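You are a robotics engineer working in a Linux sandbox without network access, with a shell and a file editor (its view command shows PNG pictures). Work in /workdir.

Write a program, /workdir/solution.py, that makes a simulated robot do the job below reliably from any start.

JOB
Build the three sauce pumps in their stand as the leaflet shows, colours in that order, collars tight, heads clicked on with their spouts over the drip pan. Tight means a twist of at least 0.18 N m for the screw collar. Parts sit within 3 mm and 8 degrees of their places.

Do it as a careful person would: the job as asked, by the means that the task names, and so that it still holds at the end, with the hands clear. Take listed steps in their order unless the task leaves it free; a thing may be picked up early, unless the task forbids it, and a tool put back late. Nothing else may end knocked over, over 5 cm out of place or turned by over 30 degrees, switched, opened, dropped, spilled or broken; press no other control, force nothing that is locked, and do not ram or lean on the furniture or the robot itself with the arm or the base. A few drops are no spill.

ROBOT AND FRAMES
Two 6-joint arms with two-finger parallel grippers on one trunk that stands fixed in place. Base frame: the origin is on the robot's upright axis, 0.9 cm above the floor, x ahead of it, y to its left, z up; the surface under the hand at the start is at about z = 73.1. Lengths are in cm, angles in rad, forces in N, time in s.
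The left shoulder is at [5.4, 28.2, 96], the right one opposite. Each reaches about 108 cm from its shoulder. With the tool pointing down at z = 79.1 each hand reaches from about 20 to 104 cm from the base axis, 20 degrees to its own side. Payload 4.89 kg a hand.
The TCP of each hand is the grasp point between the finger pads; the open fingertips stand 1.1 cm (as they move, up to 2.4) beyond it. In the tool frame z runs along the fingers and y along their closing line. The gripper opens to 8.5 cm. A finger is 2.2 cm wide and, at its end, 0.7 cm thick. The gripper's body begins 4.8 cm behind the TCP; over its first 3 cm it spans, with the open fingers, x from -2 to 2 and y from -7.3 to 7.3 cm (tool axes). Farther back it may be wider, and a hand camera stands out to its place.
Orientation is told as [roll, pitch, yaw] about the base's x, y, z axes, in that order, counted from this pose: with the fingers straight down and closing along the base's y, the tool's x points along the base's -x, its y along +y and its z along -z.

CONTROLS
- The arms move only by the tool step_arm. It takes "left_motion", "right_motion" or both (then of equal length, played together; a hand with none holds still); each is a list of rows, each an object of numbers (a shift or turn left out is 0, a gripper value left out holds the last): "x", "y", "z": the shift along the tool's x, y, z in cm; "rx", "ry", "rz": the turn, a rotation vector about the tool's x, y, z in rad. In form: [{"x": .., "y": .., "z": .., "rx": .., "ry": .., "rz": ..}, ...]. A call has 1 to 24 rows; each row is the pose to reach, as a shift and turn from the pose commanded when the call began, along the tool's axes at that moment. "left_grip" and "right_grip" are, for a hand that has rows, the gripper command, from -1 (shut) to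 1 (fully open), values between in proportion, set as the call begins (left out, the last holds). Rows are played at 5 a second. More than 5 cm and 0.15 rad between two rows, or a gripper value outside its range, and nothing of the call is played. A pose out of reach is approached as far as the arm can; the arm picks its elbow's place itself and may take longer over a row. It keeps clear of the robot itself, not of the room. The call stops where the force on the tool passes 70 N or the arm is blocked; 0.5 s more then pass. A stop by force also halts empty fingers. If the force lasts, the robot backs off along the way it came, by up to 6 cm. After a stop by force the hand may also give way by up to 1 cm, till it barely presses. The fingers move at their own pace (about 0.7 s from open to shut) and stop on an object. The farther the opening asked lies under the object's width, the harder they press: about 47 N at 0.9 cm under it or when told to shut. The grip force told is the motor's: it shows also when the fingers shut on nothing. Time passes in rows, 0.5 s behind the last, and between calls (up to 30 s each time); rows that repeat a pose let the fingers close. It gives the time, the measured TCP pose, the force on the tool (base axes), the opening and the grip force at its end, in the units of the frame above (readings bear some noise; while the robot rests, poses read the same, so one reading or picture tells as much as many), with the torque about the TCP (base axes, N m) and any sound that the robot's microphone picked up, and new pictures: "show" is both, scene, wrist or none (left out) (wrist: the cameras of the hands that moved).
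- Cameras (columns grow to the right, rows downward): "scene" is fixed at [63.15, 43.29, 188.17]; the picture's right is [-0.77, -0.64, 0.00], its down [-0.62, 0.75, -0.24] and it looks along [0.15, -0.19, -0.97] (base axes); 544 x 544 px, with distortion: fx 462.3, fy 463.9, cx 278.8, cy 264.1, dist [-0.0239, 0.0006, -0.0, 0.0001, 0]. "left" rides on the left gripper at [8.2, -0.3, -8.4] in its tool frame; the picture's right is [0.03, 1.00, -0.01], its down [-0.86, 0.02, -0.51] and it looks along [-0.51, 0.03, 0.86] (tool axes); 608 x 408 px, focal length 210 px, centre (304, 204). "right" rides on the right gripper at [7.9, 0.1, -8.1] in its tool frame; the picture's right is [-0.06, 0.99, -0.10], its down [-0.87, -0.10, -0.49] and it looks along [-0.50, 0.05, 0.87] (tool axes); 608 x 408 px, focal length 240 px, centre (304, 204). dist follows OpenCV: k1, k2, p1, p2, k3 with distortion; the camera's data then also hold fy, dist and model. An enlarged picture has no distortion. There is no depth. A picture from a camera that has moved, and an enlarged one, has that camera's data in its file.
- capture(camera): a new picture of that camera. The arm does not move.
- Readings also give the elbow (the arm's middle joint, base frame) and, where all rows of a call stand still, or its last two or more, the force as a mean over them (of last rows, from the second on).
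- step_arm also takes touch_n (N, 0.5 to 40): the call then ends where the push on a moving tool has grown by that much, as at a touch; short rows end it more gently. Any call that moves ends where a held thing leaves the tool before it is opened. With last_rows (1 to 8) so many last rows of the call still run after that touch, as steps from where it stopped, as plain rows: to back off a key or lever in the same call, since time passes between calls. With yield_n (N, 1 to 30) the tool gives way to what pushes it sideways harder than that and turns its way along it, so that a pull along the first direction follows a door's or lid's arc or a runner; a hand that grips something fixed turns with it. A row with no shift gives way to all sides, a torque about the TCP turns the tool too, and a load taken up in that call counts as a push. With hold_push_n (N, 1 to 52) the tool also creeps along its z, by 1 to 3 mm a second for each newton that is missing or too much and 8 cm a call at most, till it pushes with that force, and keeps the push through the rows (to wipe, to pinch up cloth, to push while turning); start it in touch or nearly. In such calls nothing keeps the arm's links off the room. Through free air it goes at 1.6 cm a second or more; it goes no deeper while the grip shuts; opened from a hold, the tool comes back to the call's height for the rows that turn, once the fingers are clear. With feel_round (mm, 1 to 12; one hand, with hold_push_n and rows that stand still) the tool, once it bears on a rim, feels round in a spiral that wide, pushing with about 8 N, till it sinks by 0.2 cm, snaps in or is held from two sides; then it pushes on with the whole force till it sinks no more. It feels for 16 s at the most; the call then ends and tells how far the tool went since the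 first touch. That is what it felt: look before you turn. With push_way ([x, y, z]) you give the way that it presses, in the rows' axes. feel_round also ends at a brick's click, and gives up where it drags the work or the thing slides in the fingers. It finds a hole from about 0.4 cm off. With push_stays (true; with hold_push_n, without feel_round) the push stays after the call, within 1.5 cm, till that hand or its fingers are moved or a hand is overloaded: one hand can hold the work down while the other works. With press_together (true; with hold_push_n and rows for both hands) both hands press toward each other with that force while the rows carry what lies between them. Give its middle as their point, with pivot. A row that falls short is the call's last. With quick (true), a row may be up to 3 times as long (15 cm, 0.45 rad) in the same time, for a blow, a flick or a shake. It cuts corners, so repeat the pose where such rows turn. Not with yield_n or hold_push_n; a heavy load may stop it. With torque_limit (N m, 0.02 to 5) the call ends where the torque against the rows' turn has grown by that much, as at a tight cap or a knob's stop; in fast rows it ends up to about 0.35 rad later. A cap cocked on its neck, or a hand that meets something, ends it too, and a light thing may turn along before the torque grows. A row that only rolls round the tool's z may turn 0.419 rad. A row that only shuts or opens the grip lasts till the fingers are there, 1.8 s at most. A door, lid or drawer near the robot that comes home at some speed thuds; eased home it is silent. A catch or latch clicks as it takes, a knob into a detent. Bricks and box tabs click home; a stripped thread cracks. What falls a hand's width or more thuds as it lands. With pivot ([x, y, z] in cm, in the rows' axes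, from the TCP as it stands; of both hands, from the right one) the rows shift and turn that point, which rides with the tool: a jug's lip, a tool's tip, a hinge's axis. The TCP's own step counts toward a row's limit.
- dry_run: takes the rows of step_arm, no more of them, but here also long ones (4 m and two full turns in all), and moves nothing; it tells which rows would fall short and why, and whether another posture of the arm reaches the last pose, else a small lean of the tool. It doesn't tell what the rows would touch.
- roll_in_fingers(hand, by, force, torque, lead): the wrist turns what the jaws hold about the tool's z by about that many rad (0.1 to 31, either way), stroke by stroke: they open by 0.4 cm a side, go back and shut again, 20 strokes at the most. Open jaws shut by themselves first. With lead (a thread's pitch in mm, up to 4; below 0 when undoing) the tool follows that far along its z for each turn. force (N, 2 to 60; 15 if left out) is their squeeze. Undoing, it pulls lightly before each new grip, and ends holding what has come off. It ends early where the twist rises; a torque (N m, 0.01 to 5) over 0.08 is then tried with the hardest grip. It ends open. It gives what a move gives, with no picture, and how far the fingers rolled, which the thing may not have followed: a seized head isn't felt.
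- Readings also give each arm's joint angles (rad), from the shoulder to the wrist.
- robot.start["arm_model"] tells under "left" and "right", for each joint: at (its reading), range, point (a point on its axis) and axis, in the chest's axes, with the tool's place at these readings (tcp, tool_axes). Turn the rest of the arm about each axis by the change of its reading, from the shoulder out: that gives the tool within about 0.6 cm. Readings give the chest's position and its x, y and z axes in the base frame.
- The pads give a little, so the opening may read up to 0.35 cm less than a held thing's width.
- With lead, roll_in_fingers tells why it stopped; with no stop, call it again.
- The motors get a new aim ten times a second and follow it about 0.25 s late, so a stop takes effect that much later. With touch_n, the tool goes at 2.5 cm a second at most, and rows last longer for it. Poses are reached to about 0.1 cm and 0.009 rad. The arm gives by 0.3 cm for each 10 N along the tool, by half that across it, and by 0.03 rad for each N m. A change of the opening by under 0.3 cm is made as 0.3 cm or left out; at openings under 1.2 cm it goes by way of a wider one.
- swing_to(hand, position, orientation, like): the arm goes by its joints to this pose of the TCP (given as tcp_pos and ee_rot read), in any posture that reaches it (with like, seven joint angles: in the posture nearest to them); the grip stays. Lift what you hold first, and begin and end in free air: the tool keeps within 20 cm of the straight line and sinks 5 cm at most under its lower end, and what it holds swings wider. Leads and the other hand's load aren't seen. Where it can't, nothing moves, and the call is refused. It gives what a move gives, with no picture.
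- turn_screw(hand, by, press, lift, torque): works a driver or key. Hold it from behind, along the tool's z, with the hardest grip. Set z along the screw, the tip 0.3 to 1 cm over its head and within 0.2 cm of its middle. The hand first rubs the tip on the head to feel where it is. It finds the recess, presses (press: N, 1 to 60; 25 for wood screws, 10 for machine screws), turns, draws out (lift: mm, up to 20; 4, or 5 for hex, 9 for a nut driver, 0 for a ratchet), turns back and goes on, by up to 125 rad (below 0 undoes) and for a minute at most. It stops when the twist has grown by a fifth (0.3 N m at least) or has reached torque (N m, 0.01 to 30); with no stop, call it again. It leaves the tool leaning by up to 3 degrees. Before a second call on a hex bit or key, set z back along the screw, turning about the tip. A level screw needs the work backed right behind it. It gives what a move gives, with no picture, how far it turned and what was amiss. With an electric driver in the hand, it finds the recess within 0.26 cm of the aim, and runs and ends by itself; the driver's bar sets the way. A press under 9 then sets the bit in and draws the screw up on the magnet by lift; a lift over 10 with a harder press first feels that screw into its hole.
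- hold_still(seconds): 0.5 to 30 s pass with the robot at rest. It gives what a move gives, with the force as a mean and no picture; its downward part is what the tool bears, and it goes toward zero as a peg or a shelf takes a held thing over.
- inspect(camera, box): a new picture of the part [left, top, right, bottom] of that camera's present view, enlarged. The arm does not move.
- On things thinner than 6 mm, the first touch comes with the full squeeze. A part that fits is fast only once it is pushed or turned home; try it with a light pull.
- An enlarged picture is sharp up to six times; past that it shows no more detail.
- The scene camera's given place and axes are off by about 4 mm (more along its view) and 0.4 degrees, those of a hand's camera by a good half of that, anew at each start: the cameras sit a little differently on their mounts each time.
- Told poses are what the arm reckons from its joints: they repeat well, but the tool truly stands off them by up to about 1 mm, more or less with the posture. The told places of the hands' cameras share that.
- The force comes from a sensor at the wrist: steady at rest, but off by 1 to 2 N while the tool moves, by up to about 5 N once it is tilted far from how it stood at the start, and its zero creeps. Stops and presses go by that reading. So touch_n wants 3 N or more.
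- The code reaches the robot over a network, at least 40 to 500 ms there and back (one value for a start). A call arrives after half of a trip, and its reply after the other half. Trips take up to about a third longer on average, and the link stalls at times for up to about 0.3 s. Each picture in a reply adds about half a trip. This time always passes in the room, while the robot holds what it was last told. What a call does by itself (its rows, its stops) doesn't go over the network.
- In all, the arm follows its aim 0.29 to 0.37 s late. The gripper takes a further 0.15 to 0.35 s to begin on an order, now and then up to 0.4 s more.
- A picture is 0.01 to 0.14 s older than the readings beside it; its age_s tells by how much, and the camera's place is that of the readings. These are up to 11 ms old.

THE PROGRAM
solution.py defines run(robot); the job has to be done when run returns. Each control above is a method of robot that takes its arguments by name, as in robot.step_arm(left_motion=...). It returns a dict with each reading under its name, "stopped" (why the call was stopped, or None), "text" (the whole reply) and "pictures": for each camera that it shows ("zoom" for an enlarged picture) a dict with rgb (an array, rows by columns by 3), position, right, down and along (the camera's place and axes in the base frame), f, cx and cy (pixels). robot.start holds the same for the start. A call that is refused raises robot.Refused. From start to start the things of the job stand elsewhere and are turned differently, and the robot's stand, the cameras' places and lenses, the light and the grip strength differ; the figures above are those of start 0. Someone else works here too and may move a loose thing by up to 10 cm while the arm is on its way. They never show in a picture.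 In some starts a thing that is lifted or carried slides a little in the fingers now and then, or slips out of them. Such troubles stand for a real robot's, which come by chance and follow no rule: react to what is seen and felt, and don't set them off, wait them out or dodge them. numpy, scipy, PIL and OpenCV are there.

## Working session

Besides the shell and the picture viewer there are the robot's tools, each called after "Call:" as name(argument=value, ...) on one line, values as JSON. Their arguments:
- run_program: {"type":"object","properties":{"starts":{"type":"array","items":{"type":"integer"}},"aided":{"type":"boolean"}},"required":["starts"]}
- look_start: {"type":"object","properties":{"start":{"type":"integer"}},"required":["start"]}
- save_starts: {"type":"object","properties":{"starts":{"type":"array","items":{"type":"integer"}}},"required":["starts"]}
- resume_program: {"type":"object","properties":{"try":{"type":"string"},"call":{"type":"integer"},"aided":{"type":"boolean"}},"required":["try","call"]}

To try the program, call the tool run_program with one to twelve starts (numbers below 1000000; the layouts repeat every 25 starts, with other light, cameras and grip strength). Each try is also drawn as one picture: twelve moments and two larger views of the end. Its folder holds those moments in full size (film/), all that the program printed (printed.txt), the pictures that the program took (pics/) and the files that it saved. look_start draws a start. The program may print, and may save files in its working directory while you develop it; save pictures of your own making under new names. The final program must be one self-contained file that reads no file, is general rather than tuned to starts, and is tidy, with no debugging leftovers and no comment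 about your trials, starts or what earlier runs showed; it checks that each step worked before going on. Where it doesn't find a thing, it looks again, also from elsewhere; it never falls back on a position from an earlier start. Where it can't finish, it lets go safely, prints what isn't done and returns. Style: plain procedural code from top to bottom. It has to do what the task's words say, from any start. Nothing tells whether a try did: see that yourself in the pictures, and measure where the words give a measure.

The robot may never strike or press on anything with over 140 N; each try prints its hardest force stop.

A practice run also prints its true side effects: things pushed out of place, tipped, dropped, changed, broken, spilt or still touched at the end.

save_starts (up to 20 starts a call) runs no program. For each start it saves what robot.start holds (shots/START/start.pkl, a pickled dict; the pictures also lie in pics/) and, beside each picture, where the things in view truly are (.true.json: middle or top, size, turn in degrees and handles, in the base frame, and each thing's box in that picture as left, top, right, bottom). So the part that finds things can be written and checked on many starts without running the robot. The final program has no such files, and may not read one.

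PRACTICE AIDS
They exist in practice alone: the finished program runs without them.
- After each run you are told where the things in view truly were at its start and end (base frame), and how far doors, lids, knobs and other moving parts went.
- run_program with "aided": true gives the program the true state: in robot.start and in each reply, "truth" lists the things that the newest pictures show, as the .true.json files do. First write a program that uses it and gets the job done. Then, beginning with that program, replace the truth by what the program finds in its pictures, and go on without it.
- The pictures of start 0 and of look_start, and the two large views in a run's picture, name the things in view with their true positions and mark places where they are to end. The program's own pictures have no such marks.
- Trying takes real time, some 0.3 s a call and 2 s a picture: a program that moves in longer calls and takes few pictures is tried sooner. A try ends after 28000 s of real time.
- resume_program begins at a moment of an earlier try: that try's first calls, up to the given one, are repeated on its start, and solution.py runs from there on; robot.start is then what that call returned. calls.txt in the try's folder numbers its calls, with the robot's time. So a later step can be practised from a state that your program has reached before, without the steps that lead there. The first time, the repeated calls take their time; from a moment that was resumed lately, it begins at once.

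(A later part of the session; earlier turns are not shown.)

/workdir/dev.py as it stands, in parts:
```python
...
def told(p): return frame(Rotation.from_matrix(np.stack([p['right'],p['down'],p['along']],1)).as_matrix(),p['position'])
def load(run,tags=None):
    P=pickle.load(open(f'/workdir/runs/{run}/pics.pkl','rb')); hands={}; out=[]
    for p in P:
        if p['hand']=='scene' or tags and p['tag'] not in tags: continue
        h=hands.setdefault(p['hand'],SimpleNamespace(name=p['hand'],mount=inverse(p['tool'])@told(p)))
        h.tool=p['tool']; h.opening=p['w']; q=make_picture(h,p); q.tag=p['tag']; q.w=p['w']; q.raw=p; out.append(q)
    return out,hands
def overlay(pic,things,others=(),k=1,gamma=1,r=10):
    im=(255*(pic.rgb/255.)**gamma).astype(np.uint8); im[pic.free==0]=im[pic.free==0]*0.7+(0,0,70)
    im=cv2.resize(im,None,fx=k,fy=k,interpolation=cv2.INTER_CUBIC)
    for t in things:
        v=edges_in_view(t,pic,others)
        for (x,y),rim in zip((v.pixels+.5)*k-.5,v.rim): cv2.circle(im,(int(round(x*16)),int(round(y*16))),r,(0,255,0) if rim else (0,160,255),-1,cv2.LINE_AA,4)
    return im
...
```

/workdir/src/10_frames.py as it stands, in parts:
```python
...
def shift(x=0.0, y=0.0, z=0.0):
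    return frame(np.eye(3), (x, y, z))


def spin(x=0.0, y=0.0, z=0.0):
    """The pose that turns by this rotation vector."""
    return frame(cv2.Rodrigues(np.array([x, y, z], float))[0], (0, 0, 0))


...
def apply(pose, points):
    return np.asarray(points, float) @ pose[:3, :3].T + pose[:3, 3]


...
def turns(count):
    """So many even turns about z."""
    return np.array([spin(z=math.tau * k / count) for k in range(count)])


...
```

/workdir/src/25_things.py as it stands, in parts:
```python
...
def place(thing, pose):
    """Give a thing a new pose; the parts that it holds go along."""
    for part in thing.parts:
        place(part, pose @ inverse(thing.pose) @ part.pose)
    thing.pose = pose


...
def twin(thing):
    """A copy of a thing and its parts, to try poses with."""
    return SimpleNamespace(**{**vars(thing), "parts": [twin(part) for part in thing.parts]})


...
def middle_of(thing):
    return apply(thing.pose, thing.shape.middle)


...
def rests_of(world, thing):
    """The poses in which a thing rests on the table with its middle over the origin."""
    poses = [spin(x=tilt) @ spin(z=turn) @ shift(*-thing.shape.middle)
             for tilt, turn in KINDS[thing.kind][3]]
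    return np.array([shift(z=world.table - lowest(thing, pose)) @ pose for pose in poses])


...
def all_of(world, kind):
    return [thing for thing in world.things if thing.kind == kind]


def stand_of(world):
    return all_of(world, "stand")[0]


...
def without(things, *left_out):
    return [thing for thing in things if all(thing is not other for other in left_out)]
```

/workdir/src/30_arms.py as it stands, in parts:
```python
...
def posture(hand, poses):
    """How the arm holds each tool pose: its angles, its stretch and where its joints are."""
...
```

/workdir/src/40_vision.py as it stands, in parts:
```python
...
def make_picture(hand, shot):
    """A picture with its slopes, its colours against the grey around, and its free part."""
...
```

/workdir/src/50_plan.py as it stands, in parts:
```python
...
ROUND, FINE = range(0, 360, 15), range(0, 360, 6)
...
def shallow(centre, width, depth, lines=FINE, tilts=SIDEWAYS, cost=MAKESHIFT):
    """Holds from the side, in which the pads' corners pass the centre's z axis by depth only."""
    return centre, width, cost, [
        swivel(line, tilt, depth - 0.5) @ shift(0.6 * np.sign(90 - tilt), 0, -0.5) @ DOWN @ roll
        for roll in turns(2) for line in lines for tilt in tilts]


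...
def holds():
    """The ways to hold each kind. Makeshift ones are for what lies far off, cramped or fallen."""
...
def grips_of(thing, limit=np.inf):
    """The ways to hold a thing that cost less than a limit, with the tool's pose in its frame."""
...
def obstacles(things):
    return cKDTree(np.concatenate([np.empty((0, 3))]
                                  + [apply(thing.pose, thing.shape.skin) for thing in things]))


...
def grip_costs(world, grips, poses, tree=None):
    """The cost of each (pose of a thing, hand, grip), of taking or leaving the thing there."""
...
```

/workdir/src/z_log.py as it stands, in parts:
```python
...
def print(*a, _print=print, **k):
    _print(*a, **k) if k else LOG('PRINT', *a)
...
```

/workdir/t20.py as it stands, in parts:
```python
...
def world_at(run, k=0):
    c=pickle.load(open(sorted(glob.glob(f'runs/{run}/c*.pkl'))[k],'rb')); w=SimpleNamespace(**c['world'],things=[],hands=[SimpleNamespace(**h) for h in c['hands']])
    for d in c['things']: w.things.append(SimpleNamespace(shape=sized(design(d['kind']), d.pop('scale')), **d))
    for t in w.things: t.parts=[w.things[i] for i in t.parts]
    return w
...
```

View /workdir/tmp/far446.png

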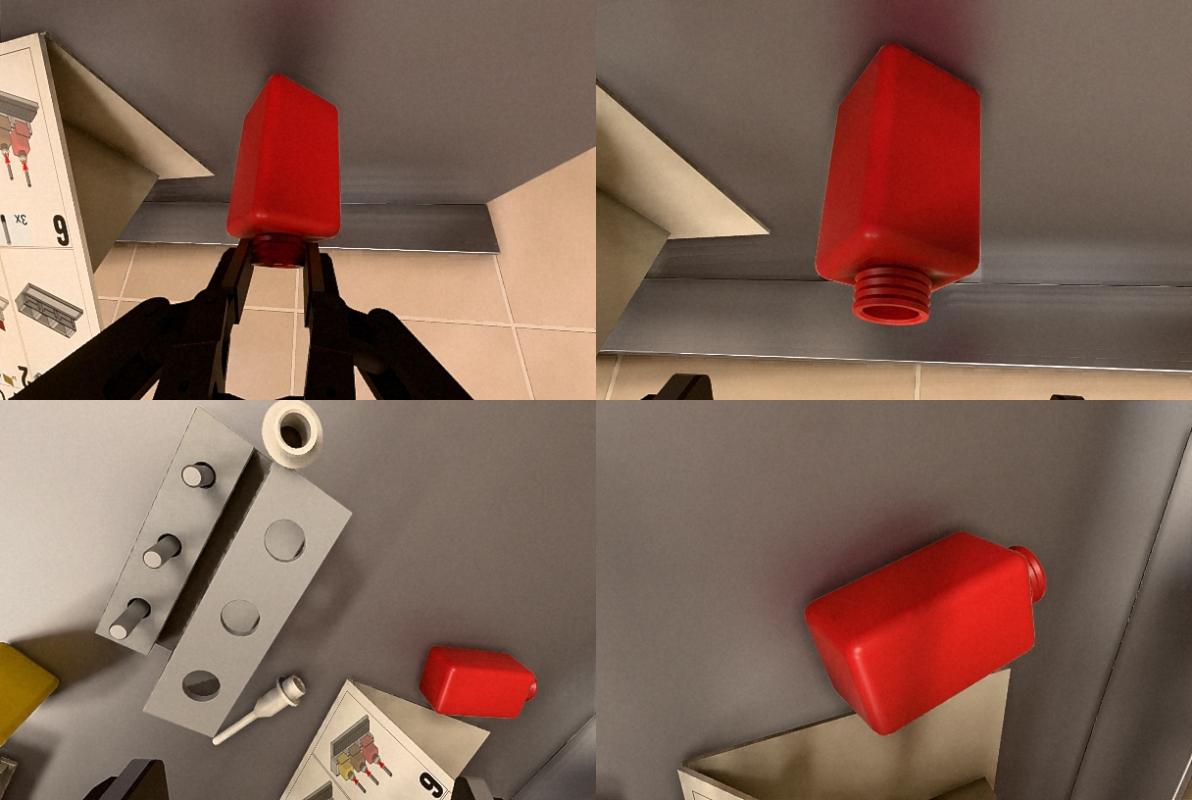

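```bash
cd /workdir && md5sum solution.py && grep -n "leaflet" src/2*.py src/45*.py src/60*.py | head -20 && sed -n '/^def leaflet/,/^def /p' src/25_things.py | head -40; ls runs/035_start21/c*.pkl; cat runs/038_start446/pics/297_zoom.json
```

```text
6517afdd36d4efe18086a1651be9be72  solution.py
src/25_things.py:99:def leaflet_shape():
src/25_things.py:124:    "leaflet": (leaflet_shape, "white", 1, [STANDING]),
src/27_pumps.py:7:# The leaflet's steps in their order: each kind's place in the stand (y, z), how far above that it
src/45_search.py:125:        if thing.tint == tint or thing.kind == "leaflet":
src/45_search.py:132:def in_leaflet(world, points):
src/45_search.py:133:    """For each point, whether it lies in the leaflet's printed face or behind it."""
src/45_search.py:135:    for leaflet in all_of(world, "leaflet"):
src/45_search.py:136:        x, y, z = np.moveaxis(apply(inverse(leaflet.pose @ SHEET), points), -1, 0)
src/45_search.py:154:        scores -= ramp(in_leaflet(world, points).mean(axis=1), 0.2, 1)
src/45_search.py:164:    odds *= ~in_leaflet(world, spots).ravel() + 0.001
src/45_search.py:243:    return in_leaflet(world, apply(thing.pose, thing.shape.skin)).mean() > 0.3
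src/45_search.py:250:    own_size = {"growth": 0.1, "doubt": 1.5} if kind == "leaflet" else {}
src/60_look.py:4:# Looking: the survey, the leaflet, and finding a thing again
src/60_look.py:110:    for other in without(world.things, thing, *all_of(world, "leaflet")):
src/60_look.py:212:    leaflet = find_all(world, "leaflet", 1, pictures)
src/60_look.py:216:    world.things = leaflet
src/60_look.py:230:def read_leaflet(world):
src/60_look.py:232:    leaflet = all_of(world, "leaflet")[0]
src/60_look.py:237:        point = apply(leaflet.pose @ SHEET, (12, 13, 0))
src/60_look.py:239:        match(world, leaflet, pictures[-1:])
def leaflet_shape():
    """A board that leans back toward +y, with the lines between its panels."""
    lines = [((x, 0.8, 0), (x, 27.5, 0)) for x in np.linspace(-20.5, 20.5, 6)]
    lines += [((-20.5, y, 0), (20.5, y, 0)) for y in (0.8, 14.15, 27.5)]
    return make_shape([apply(SHEET, box(-21.5, 21.5, 0, 30.7, -0.1, 0))],
                      [(apply(SHEET, line), SHEET[:3, 2]) for line in lines], spacing=0.8)


def pads_shape(opening):
runs/035_start21/c399.pkl
runs/035_start21/c456.pkl
runs/035_start21/c502.pkl
runs/035_start21/c522.pkl
runs/035_start21/c570.pkl
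runs/035_start21/c633.pkl
runs/035_start21/c686.pkl
runs/035_start21/c742.pkl
runs/035_start21/c813.pkl
runs/035_start21/c818.pkl
{"position": [100.76, 64.88, 95.21], "right": [0.8183, 0.1711, 0.5489], "down": [-0.1113, -0.8895, 0.4433], "along": [0.5641, -0.4238, -0.7087], "f": 529.7, "cx": 345.1, "cy": 289.7, "age_s": 0.032}
```

```bash
cd /workdir && cat src/25_things.py dev.py
```

```text
# ----------------------------------------------------------------------------
# The things, at their design size; the true scale is measured on the stand
# ----------------------------------------------------------------------------

SIGNS = (-1, 1)
POCKETS = (-8.0, 0.0, 8.0)
RACK_HOLES = (-5.5, 0.0, 5.5)
SLOTS = (-3.5, 0.0, 3.5)
SHEET = shift(z=0.5) @ spin(x=math.pi / 3)


def stand_shape():
    """x runs to the right as seen from the tray, y from the tray to the pockets."""
    solids = [box(-12.5, 12.5, -7.6, 7.6, 0, 0.5), box(-12.5, 12.5, -7.6, -7.27, 0.5, 1.55),
              box(-12.5, 12.5, -1.65, -1.3, 0.5, 1.55)]
    wall = ((3.4, 0.5), (3.4, 5.0), (3.1, 5.0), (2.8, 4.2), (2.8, 0.5))
    divider = ((2.78, 0.5), (2.78, 4.2), (3.1, 5.0), (4.9, 5.0), (5.22, 4.2), (5.22, 0.5))
    end = ((10.78, 0.5), (10.78, 4.2), (11.1, 5.0), (12.5, 5.0), (12.5, 0.5))
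    lip = ((-0.28, 0.5), (-0.28, 3.7), (-0.51, 4.2), (-0.56, 4.2), (-0.56, 0.5))
    for sign in SIGNS:
        solids.append([(x, 3.55 + sign * y, z) for x in (-12.5, 12.5) for y, z in wall])
        solids += [[(sign * x, y, z) for y in (0.75, 6.35) for x, z in profile]
                   for profile in (divider, end)]
        solids.append(box(sign * 12.1, sign * 12.5, -7.27, -1.65, 0.5, 1.55))
        for middle in POCKETS:
            solids.append(box(middle + sign * 3.1, middle + sign * 3.4, -0.28, 0.15, 0.5, 4.2))
            solids.append([(middle + sign * x, y, z) for x in (2.6, 3.4) for y, z in lip])
    solids += [box(middle - 3.1, middle + 3.1, -0.28, 0.15, 0.5, 2.7) for middle in POCKETS]
    return make_shape(solids, spacing=0.35)


def plate_shape():
    return make_shape([box(-3, 3, -0.15, 0.15, 0, 4.2)], spacing=0.15)


def plates_shape():
    """What shows of the three name plates in their block."""
    return make_shape([box(-3, 3, y - 0.15, y + 0.15, 1.75, 4.75) for y in sorted(SLOTS, key=abs)])


def pan_shape():
    return make_shape([rounded(11.92, 2.62, 0.45, (0.2, 0), (0, 0.2), (0, 2.0))], spacing=0.35)


def bottle_shape():
    body = rounded(2.69, 2.69, 0.63, (0.61, 0), (0.32, 0.09), (0.09, 0.35), (0, 0.7),
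                   (0, 8.84), (0.05, 9.08), (0.18, 9.29), (0.38, 9.42), (0.61, 9.47))
    neck = lathe((1.57, 9.47), (1.57, 11.0), (1.47, 11.1))
    return make_shape([body, neck], [(ring(1.14, 11.1), UP)])


def barrel_shape():
    return make_shape([lathe((0.375, 5.56), (1.05, 6.8), (1.05, 9.55)),
                       lathe((0.375, 0), (0.375, 5.56)), lathe((1.56, 9.55), (1.56, 9.9)),
                       lathe((1.05, 9.9), (1.05, 11.1))], [(ring(0.78, 11.1), UP)])


def seal_shape():
    """The black lower end of a plunger."""
    return make_shape([lathe((0.72, 0), (0.72, 1.93))])


def plunger_shape():
    return make_shape([lathe((0.6, 1.93), (0.6, 7.35), (0.48, 7.5))] + seal_shape().solids,
                      [(ring(0.72, 1.93)[k:k + 2], ring(1, 0)[k]) for k in range(32)], spacing=0.15)


def collar_shape():
    return make_shape([lathe((2.08, 0), (2.08, 1.77), (1.48, 2.05)),
                       lathe((1.48, 2.05), (1.48, 3.0), (1.38, 3.1))], [(ring(0.65, 3.1), UP)])


def head_shape():
    """The spout points along -y."""
    return make_shape([lathe((1.48, 1.04), (1.59, 2.43), (0.95, 2.6), (0.1, 2.7)),
                       lathe((1.48, 0), (1.48, 1.04)), rod((0, -1, 1.74), (0, -6.52, 1.74), 0.43),
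                       rod((0, -6.52, 1.74), (0, -7.36, 0.64), 0.4)])


def rack_shape():
    """The plungers stand along x; the tall bridge lies toward +y."""
    solids = [box(-9, 9, -2.27, 8.5, 0, 0.5), box(-9, 9, -2, 2, 0.5, 3),
              box(-9, 9, 3.5, 8.5, 9.7, 10.2)]
    solids += [box(sign * 9, sign * 8.3, 3.5, 8.5, 0.5, 9.7) for sign in SIGNS]
    holes = [(ring(radius, z, x, y, 16), UP)
             for x in RACK_HOLES for radius, y, z in ((0.825, 0, 3), (1.2, 6, 10.2))]
    return make_shape(solids, holes, spacing=0.4)


def block_shape():
    """The slotted block in which the name plates stand."""
    teeth = [box(-2.48, 2.48, sign * near, sign * far, 0.55, 1.75)
             for sign in SIGNS for near, far in ((0.2, 3.3), (3.7, 5.45))]
    return make_shape([box(-2.48, 2.48, -5.45, 5.45, 0, 0.55)] + teeth)


def leaflet_shape():
    """A board that leans back toward +y, with the lines between its panels."""
    lines = [((x, 0.8, 0), (x, 27.5, 0)) for x in np.linspace(-20.5, 20.5, 6)]
    lines += [((-20.5, y, 0), (20.5, y, 0)) for y in (0.8, 14.15, 27.5)]
    return make_shape([apply(SHEET, box(-21.5, 21.5, 0, 30.7, -0.1, 0))],
                      [(apply(SHEET, line), SHEET[:3, 2]) for line in lines], spacing=0.8)


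def pads_shape(opening):
    """The two finger pads, in the tool frame."""
    tip, half = fingertip(opening), opening / 2
    profile = [(1.1, tip - 3.74)] + [(0.6 + 0.5 * math.cos(a), tip - 0.5 + 0.5 * math.sin(a))
                                     for a in np.linspace(0, math.pi / 2, 6)]
    return make_shape([[(side * x, sign * y, z) for side in SIGNS for x, z in profile
                        for y in (half, half + 0.665)] for sign in SIGNS],
                      [([(1.1, sign * (half + 0.15), tip - back) for back in (0.5, 3.74)],
                        (1, 0, 0)) for sign in SIGNS], spacing=0.15)


# For each kind: its shape, its tint, how many turns about z look alike (0: any), and the ways
# it rests on the table, as (tilt about x, turn about its own z), the steadiest first.
STANDING, LYING, UPSIDE_DOWN = (0, 0), (math.pi / 2, 0), (math.pi, 0)
KINDS = {
    "pan": (pan_shape, "black", 2, [STANDING]),
    "stand": (stand_shape, "grey", 1, [STANDING]),
    "leaflet": (leaflet_shape, "white", 1, [STANDING]),
    "rack": (rack_shape, "grey", 1, [STANDING]),
    "bottle": (bottle_shape, "vivid", 4, [STANDING, LYING]),
    "plate": (plate_shape, "vivid", 2, [LYING, STANDING, (math.pi / 2, math.pi / 2)]),
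    "plates": (plates_shape, "vivid", 2, [STANDING]),
    "block": (block_shape, "any", 2, [STANDING]),
    "head": (head_shape, "vivid", 1, [STANDING, (1.53, 1.42), (1.53, -1.42), (3.05, 0)]),
    "collar": (collar_shape, "black", 0, [STANDING, LYING, UPSIDE_DOWN]),
    "barrel": (barrel_shape, "grey", 0, [(1.455, 0)]),
    "plunger": (plunger_shape, "grey", 0, [(1.59, 0)]),
    "seal": (seal_shape, "black", 0, []),
}


@cache
def design(kind):
    return KINDS[kind][0]()


def new_thing(world, kind, pose):
    return SimpleNamespace(kind=kind, shape=sized(design(kind), world.scale), tint=KINDS[kind][1],
                           pose=pose, parts=[], hue=None, colour=None, pump=None, fast=False,
                           home=None, misses=[])


def place(thing, pose):
    """Give a thing a new pose; the parts that it holds go along."""
    for part in thing.parts:
        place(part, pose @ inverse(thing.pose) @ part.pose)
    thing.pose = pose


def family(thing):
    """A thing with all that it holds."""
    return [thing] + [member for part in thing.parts for member in family(part)] if thing else []


def twin(thing):
    """A copy of a thing and its parts, to try poses with."""
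    return SimpleNamespace(**{**vars(thing), "parts": [twin(part) for part in thing.parts]})


def detach(world, part):
    for thing in world.things:
        thing.parts = without(thing.parts, part)


def middle_of(thing):
    return apply(thing.pose, thing.shape.middle)


def lowest(thing, pose):
    """The height of a thing's underside in a pose."""
    return min(pose[2, 3], apply(pose, thing.shape.corners)[:, 2].min())


def rests_of(world, thing):
    """The poses in which a thing rests on the table with its middle over the origin."""
    poses = [spin(x=tilt) @ spin(z=turn) @ shift(*-thing.shape.middle)
             for tilt, turn in KINDS[thing.kind][3]]
    return np.array([shift(z=world.table - lowest(thing, pose)) @ pose for pose in poses])


def settle(world, thing):
    """Of a thing's alike poses, take the nearest to rest; if it is near, make it exactly that."""
    alike = thing.pose @ turns(KINDS[thing.kind][2] or 360)
    ups = rests_of(world, thing)[:, 2, :3] @ alike[:, :3, :3].transpose(0, 2, 1)
    turn, rest = cheapest(-ups[..., 2].round(6))
    place(thing, alike[turn])
    middle = shift(*middle_of(thing))
    pose = middle @ spin(*np.cross(ups[turn, rest], UP)) @ inverse(middle) @ thing.pose
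    if ups[turn, rest, 2] > 0.997 and abs(lowest(thing, pose) - world.table) < 0.25:
        place(thing, shift(z=world.table - lowest(thing, pose)) @ pose)


def keep_level(thing, before):
    """Give a thing the height and the slant that it had before, at its new place and turn."""
    middle = apply(before, thing.shape.middle)
    turn = spin(z=yaw_of(thing.pose @ inverse(before)))
    place(thing, shift(*middle_of(thing)[:2], middle[2]) @ turn @ shift(*-middle) @ before)


def all_of(world, kind):
    return [thing for thing in world.things if thing.kind == kind]


def stand_of(world):
    return all_of(world, "stand")[0]


def among(world, things):
    """The world as it would be with only these things."""
    return SimpleNamespace(**{**vars(world), "things": things})


def without(things, *left_out):
    return [thing for thing in things if all(thing is not other for other in left_out)]
# loads the sources for offline work
import pickle,glob,json,time,mont
for f in sorted(glob.glob('/workdir/src/[0-9]*.py')): exec(compile(open(f).read(),f,'exec'))
np.set_printoptions(suppress=True,linewidth=200)
def told(p): return frame(Rotation.from_matrix(np.stack([p['right'],p['down'],p['along']],1)).as_matrix(),p['position'])
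def load(run,tags=None):
    P=pickle.load(open(f'/workdir/runs/{run}/pics.pkl','rb')); hands={}; out=[]
    for p in P:
        if p['hand']=='scene' or tags and p['tag'] not in tags: continue
        h=hands.setdefault(p['hand'],SimpleNamespace(name=p['hand'],mount=inverse(p['tool'])@told(p)))
        h.tool=p['tool']; h.opening=p['w']; q=make_picture(h,p); q.tag=p['tag']; q.w=p['w']; q.raw=p; out.append(q)
    return out,hands
def overlay(pic,things,others=(),k=1,gamma=1,r=10):
    im=(255*(pic.rgb/255.)**gamma).astype(np.uint8); im[pic.free==0]=im[pic.free==0]*0.7+(0,0,70)
    im=cv2.resize(im,None,fx=k,fy=k,interpolation=cv2.INTER_CUBIC)
    for t in things:
        v=edges_in_view(t,pic,others)
        for (x,y),rim in zip((v.pixels+.5)*k-.5,v.rim): cv2.circle(im,(int(round(x*16)),int(round(y*16))),r,(0,255,0) if rim else (0,160,255),-1,cv2.LINE_AA,4)
    return im
import ov
from PIL import Image
def replay(run):
    """recorded fits of a run, and a getter for its pictures"""
    F=ov.files(run); R=[r for r in pickle.load(open(f'/workdir/runs/{run}/raw.pkl','rb')) if 'fit' in r]
    def pics(calls,mount=None):
        H={}; out=[]
        for c in calls:
            f,r=F[c]; h=H.setdefault(r['hand'],SimpleNamespace(name=r['hand'],mount=r['mount'] if mount is None else mount))
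            h.tool=r['tool']; h.opening=r['w']; q=make_picture(h,dict(r,rgb=np.array(Image.open(f).convert('RGB')))); q.call=c; q.w=r['w']; out.append(q)
        return out
    return R,pics,F
def rebuild(r):
    kind=r['fit'].rstrip('RBY'); w=SimpleNamespace(scale=r['scale'])
    return new_thing(w,kind,r['before']),[new_thing(w,k,p) for k,p in r['others']]
```

```bash
cd /workdir && grep checkpoint runs/035_start21/log.txt | head -5; cat > t21.py <<'E'
from t20 import *
def pic_of(path):
    d=json.load(open(path+'.json')); h=SimpleNamespace(name='left',opening=8.5,tool=told(d)@shift(z=-60),mount=shift(z=60))
    return make_picture(h,dict(d,rgb=np.array(Image.open(path+'.png').convert('RGB'))))
def fallen():
    w=world_at('035_start21',3); b=max(all_of(w,'bottle'),key=lambda t:t.pose[0,3])
    return w,b
if __name__=='__main__':
    w,b=fallen(); print(w.table,w.scale,[(t.kind,middle_of(t).round(1).tolist()) for t in w.things if t.kind in('bottle','barrel','rack','leaflet','stand')])
    p=shift(115,57.3)@spin(z=math.radians(25-90))@spin(z=math.pi)@rests_of(w,b)[1]
    place(b,p); print(p.round(2))
    for head in (25,-25):
        place(b,shift(115,57.3)@spin(z=math.radians(head+90))@rests_of(w,b)[1]); print(head,b.pose[:3,2].round(2))
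        for k,o in enumerate(b.pose@turns(4)):
            g=grips_of(b); L=all_of(w,'leaflet')
            print(k,[int(np.isfinite(grip_costs(w,g,[o],t)).sum()) for t in (None,obstacles([stand_of(w)]),obstacles(L),obstacles(without(w.things,b)))])
    P=pic_of('runs/038_start446/pics/289_zoom'); T=[]
    for head in (25,-25):
        t=twin(b); place(t,shift(115,57.3,74.6-w.table)@spin(z=math.radians(head+90))@rests_of(w,b)[1]); T.append(t)
    L=twin(L[0]); place(L,shift(z=74.6-w.table)@L.pose)
    cv2.imwrite('tmp/o.png',np.hstack([overlay(P,[t,L],r=16)[...,::-1] for t in T]))
E
python3 t21.py
```

```text
399@1608 == checkpoint stand
456@1786 == checkpoint plate
502@1937 == checkpoint pan
522@1997 == checkpoint bottle
570@2139 == checkpoint barrel
74.54018525472381 0.9530145391546478 [('leaflet', [114.6, 31.0, 87.9]), ('bottle', [80.2, 36.0, 79.1]), ('bottle', [108.6, 65.2, 79.1]), ('bottle', [66.3, 51.2, 79.1]), ('stand', [75.9, 16.0, 74.8]), ('rack', [88.7, 53.2, 74.8]), ('barrel', [99.2, 44.8, 75.8]), ('barrel', [86.7, 71.7, 75.8]), ('barrel', [89.0, 62.9, 82.2])]
[[ -0.42  -0.     0.91 110.91]
 [  0.91  -0.     0.42  55.39]
 [  0.     1.     0.    77.1 ]
 [  0.     0.     0.     1.  ]]
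25 [0.91 0.42 0.  ]
0 [0, 0, 0, 0]
1 [0, 0, 0, 0]
2 [0, 0, 0, 0]
3 [0, 0, 0, 0]
-25 [ 0.91 -0.42  0.  ]
0 [0, 0, 0, 0]
1 [0, 0, 0, 0]
2 [0, 0, 0, 0]
3 [0, 0, 0, 0]
numpy/_core/fromnumeric.py:3860: RuntimeWarning: Mean of empty slice.
  return _methods._mean(a, axis=axis, dtype=dtype,
numpy/_core/_methods.py:136: RuntimeWarning: invalid value encountered in divide
  ret = um.true_divide(
```

View /workdir/tmp/o.png

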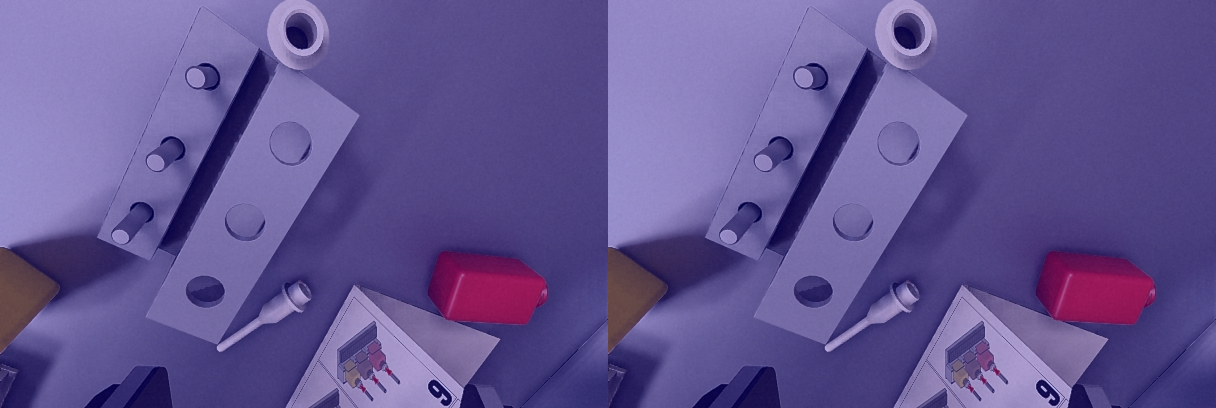

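```bash
cd /workdir && cat > t22.py <<'E'
from t21 import *
w,b=fallen(); h=w.hands[0]
place(b,shift(115,57.3)@spin(z=math.radians(115))@rests_of(w,b)[1])
g=grips_of(b); T=b.pose@np.array([x.pose for x in g]); P=posture(h,T); tilt=np.degrees(np.arccos(-T[:,2,2]))
ok=(tilt<68.7)&(np.abs(P.angles[:,3])<2.97)
for i in [i for i in np.argsort(P.stretch) if ok[i]][:8]: print(P.stretch[i].round(2),tilt[i].round(),T[i,:3,3].round(1),P.angles[i].round(2),'cuff',P.joints[i,1].round(1),'knuckle',P.joints[i,2].round(1),g[i].width)
L=all_of(w,'leaflet')[0]; print('leaflet',apply(L.pose,L.shape.corners).round(1))
print('bottle',apply(b.pose,np.array([(x,0,z) for x in(-2.69,2.69) for z in (0,9.4)])*w.scale).round(1))
E
python3 t22.py
```

```text
81.69 60.0 [111.6  55.7  79.4] [ 0.21 -1.04  0.19  0.11] cuff [84.8 58.9 82.9] knuckle [87.7 45.8 82.9] 5.127218220652005
81.84 54.0 [111.8  55.8  79.5] [ 0.22 -0.93  0.18  0.13] cuff [85.3 59.3 85.7] knuckle [88.2 46.2 85.7] 5.127218220652005
81.94 66.0 [111.5  55.7  79.3] [ 0.21 -1.14  0.21  0.09] cuff [84.6 58.6 80.1] knuckle [87.4 45.5 80.1] 5.127218220652005
82.39 48.0 [111.9  55.9  79.6] [ 0.22 -0.83  0.16  0.15] cuff [86.1 59.9 88.5] knuckle [89.  46.8 88.5] 5.127218220652005
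83.31 42.0 [112.1  55.9  79.7] [ 0.22 -0.72  0.14  0.16] cuff [87.1 60.5 91.1] knuckle [90.1 47.4 91.1] 5.127218220652005
84.36 60.0 [114.2  56.9  79.4] [ 0.22 -1.04  0.19  0.11] cuff [87.4 60.1 82.9] knuckle [90.3 47.  82.9] 5.127218220652005
84.52 54.0 [114.4  57.   79.5] [ 0.22 -0.93  0.17  0.13] cuff [87.8 60.5 85.7] knuckle [90.8 47.4 85.7] 5.127218220652005
84.58 66.0 [114.1  56.9  79.3] [ 0.22 -1.14  0.2   0.09] cuff [87.1 59.7 80.1] knuckle [90.  46.7 80.1] 5.127218220652005
leaflet [[104.2  50.5  75. ]
 [104.1  50.5  75. ]
 [118.9  52.7 100.7]
 [118.8  52.7 100.7]
 [110.4   9.4  75. ]
 [110.3   9.4  75.1]
 [125.1  11.6 100.7]
 [125.   11.6 100.7]]
bottle [[112.   53.1  77.1]
 [120.1  56.9  77.1]
 [109.8  57.7  77.1]
 [117.9  61.5  77.1]]
```

```bash
cd /workdir && sed -n 1,122p src/20_solids.py | sed -n '/^def make_shape/,/^def [a-z_]*(/p' | head -60; sed -n '/^def make_picture/,/^def /p' src/40_vision.py; sed -n '/^def depths_in/,/^def /p' src/*.py; sed -n 100,125p src/60_look.py; sed -n 118,140p src/45_search.py; cat > t23.py <<'E'
from t21 import *
w,b=fallen(); h=w.hands[0]
H=dev.holds(); H['bottle']+= [shallow(shift(z=1.0),5.38,d,ROUND[::6]) for d in (-0.5,-1.5)]
L=all_of(w,'leaflet')[0]
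for dy in (0,.5,1,1.5,2,3):
  place(b,shift(115-dy*.15,57.3+dy)@spin(z=math.radians(115))@rests_of(w,b)[1]); g=grips_of(b)
  print(dy,[int(np.isfinite(grip_costs(w,g,[b.pose],t)).sum()) for t in (None,obstacles([stand_of(w)]),obstacles([L]),obstacles(without(w.things,b)))])
E
python3 t23.py
```

```text
def make_shape(solids, marks=(), spacing=0.25):
    """Sample solids, and lines (points, face normal) that are drawn on them."""
    hulls = [ConvexHull(corners) for corners in solids]
    planes = [np.unique(hull.equations.round(6), axis=0) for hull in hulls]
    edges = [(a, b, normal, normal, True, -1)
             for line, normal in marks for a, b in zip(line, line[1:])]
    for owner, hull in enumerate(hulls):
        for face, neighbours in enumerate(hull.neighbors):
            for corner, other in enumerate(neighbours):
                one, two = hull.equations[face, :3], hull.equations[other, :3]
                if other > face and one @ two < 0.99999:
                    a, b = hull.points[np.delete(hull.simplices[face], corner)]
                    edges.append((a, b, one, two, one @ two < 0.7, owner))
    rows = []
    for a, b, one, two, sharp, owner in edges:
        way = np.subtract(b, a)
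        count = max(1, round(length(way) / spacing))
        rows += [(*(a + way * (k + 0.5) / count), *way / count, *one, *two, sharp, owner)
                 for k in range(count)]
    rows = np.array(rows)
    for owner, solid in enumerate(planes):
        buried = depth_outside(solid, rows[:, :3]) < 0.004
        rows = rows[~buried | (rows[:, 13] == owner) | (rows[:, 13] < 0)]
    corners = np.concatenate(solids)
    middle = (np.min(solids[0], axis=0) + np.max(solids[0], axis=0)) / 2
    return SimpleNamespace(
        scale=1.0, solids=solids, planes=planes, corners=corners, middle=middle,
        size=np.linalg.norm(corners - middle, axis=1).max(),
        skin=thinned(np.concatenate([rows[:, :3], *map(skin_of, hulls)]), 0.35),
        at=rows[:, 0:3], way=rows[:, 3:6], one=rows[:, 6:9], two=rows[:, 9:12],
        sharp=rows[:, 12] > 0)


def sized(shape, scale):
def make_picture(hand, shot):
    """A picture with its slopes, its colours against the grey around, and its free part."""
    picture = SimpleNamespace(hand=hand, tool=hand.tool, f=shot["f"], rgb=shot["rgb"],
                              centre=np.array([shot["cx"], shot["cy"]], np.float32) - 0.5)
    tip, half = fingertip(hand.opening), hand.opening / 2
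    hiding = [box(-2.2, 2.2, -4, 4, -7.5, -5.9)]
    for sign in SIGNS:
        hiding += [box(-1.15, 1.15, sign * (half - 0.04), sign * (half + 0.85), -3, tip + 0.05),
                   box(-0.9, 0.9, sign * half, sign * (half + 1.6), -3, tip - 0.4),
                   box(-1.6, 1.6, sign * (half + 0.1), sign * (half + 3.3), -5, tip - 3.7),
                   box(-2.1, 2.1, sign * half, sign * (half + 3.3), -7, tip - 4.6)
                   + box(-2.1, 2.1, sign * 0.5, sign * 4, -7.5, -7)]
    picture.free = np.ones(shot["rgb"].shape[:2], np.float32)
    for corners in hiding:
        blot(picture.free, pixels_of(picture, apply(inverse(hand.mount), corners)))
    smooth = cv2.GaussianBlur(shot["rgb"].astype(np.float32), (0, 0), 0.9)
    values = smooth[picture.free > 0][::7]
    plain = values[(values.min(axis=1) > 0.55 * values.max(axis=1)) & (values.max(axis=1) > 60)]
    picture.colours = smooth / (np.median(plain if len(plain) > 500 else values, axis=0) + 1)
    picture.slopes = [cv2.Sobel(smooth, cv2.CV_32F, *order, scale=1 / 8)
                      for order in ((1, 0), (0, 1))]
    return picture


def edges_in_view(thing, picture, others):
def depths_in(thing, other):
    """How deep each point of a thing's skin lies in another thing; negative outside."""
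    points = apply(inverse(other.pose) @ thing.pose, thing.shape.skin[::3])
    return -np.min([depth_outside(planes, points) for planes in other.shape.planes], axis=0)


def overlaps(world, thing):
            pictures.append(look_at(world, middle_of(thing), min(thing.shape.size + 3, 13),
                                    distance, [hand], pictures))
        if all(still_there(world, thing, [picture], 0.3) for picture in pictures):
            break
        find_again(world, thing)
    else:
        raise RuntimeError(f"the {thing.kind} can't be measured")
    match(world, thing, pictures, leeway=UPRIGHT, growth=0.02, mount=ON_BRACKET)
    rise = shift(z=lowest(thing, thing.pose) - world.table)
    world.table, world.scale = lowest(thing, thing.pose), thing.shape.scale
    for other in without(world.things, thing, *all_of(world, "leaflet")):
        other.shape, other.pose = sized(other.shape, world.scale), rise @ other.pose


def looks(world, point, radius, count=2, **how):
    """Pictures of a place from several sides, by one hand."""
    pictures = [look_at(world, point, radius, **how)]
    while len(pictures) < count:
        pictures.append(
            look_at(world, point, radius, hands=[pictures[0].hand], earlier=pictures, **how))
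    return pictures


def all_over():
    """Places (x, y) whose surroundings cover the bench."""
    return [np.array([x, y]) for x in np.arange(BENCH[0] + 12, BENCH[1] - 10, 19)

def strangeness(world, picture, tint):
    """The edges that no known thing explains, and the pixels of a tint that none explains."""
    unexplained, explained = picture.free.copy(), 0 * picture.free
    for thing in world.things:
        for pixel in edges_in_view(thing, picture, world.things).pixels:
            cv2.circle(unexplained, pixel.round().astype(int), 1, 0, -1)
        if thing.tint == tint or thing.kind == "leaflet":
            explained = np.maximum(explained, 1 - bare(picture, [thing]))
    grain = grain_of(world, picture, unexplained)
    hint = hint_of(world, picture, np.dstack([grain[..., :3], picture.free]), tint)
    return grain, hint[..., int(tint == "grey")] * (1 - 0.8 * explained)


def in_leaflet(world, points):
    """For each point, whether it lies in the leaflet's printed face or behind it."""
    inside = np.zeros(points.shape[:-1], bool)
    for leaflet in all_of(world, "leaflet"):
        x, y, z = np.moveaxis(apply(inverse(leaflet.pose @ SHEET), points), -1, 0)
        inside |= (np.abs(x) < 22) & (z < np.where(y > 2.5, 1, 0))
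    return inside


0 [6, 3, 0, 0]
0.5 [7, 4, 0, 0]
1 [7, 4, 0, 0]
1.5 [8, 5, 0, 0]
2 [8, 5, 0, 0]
3 [8, 5, 0, 0]
```

```bash
cd /workdir && md5sum solution.py
```

```text
6517afdd36d4efe18086a1651be9be72  solution.py
```

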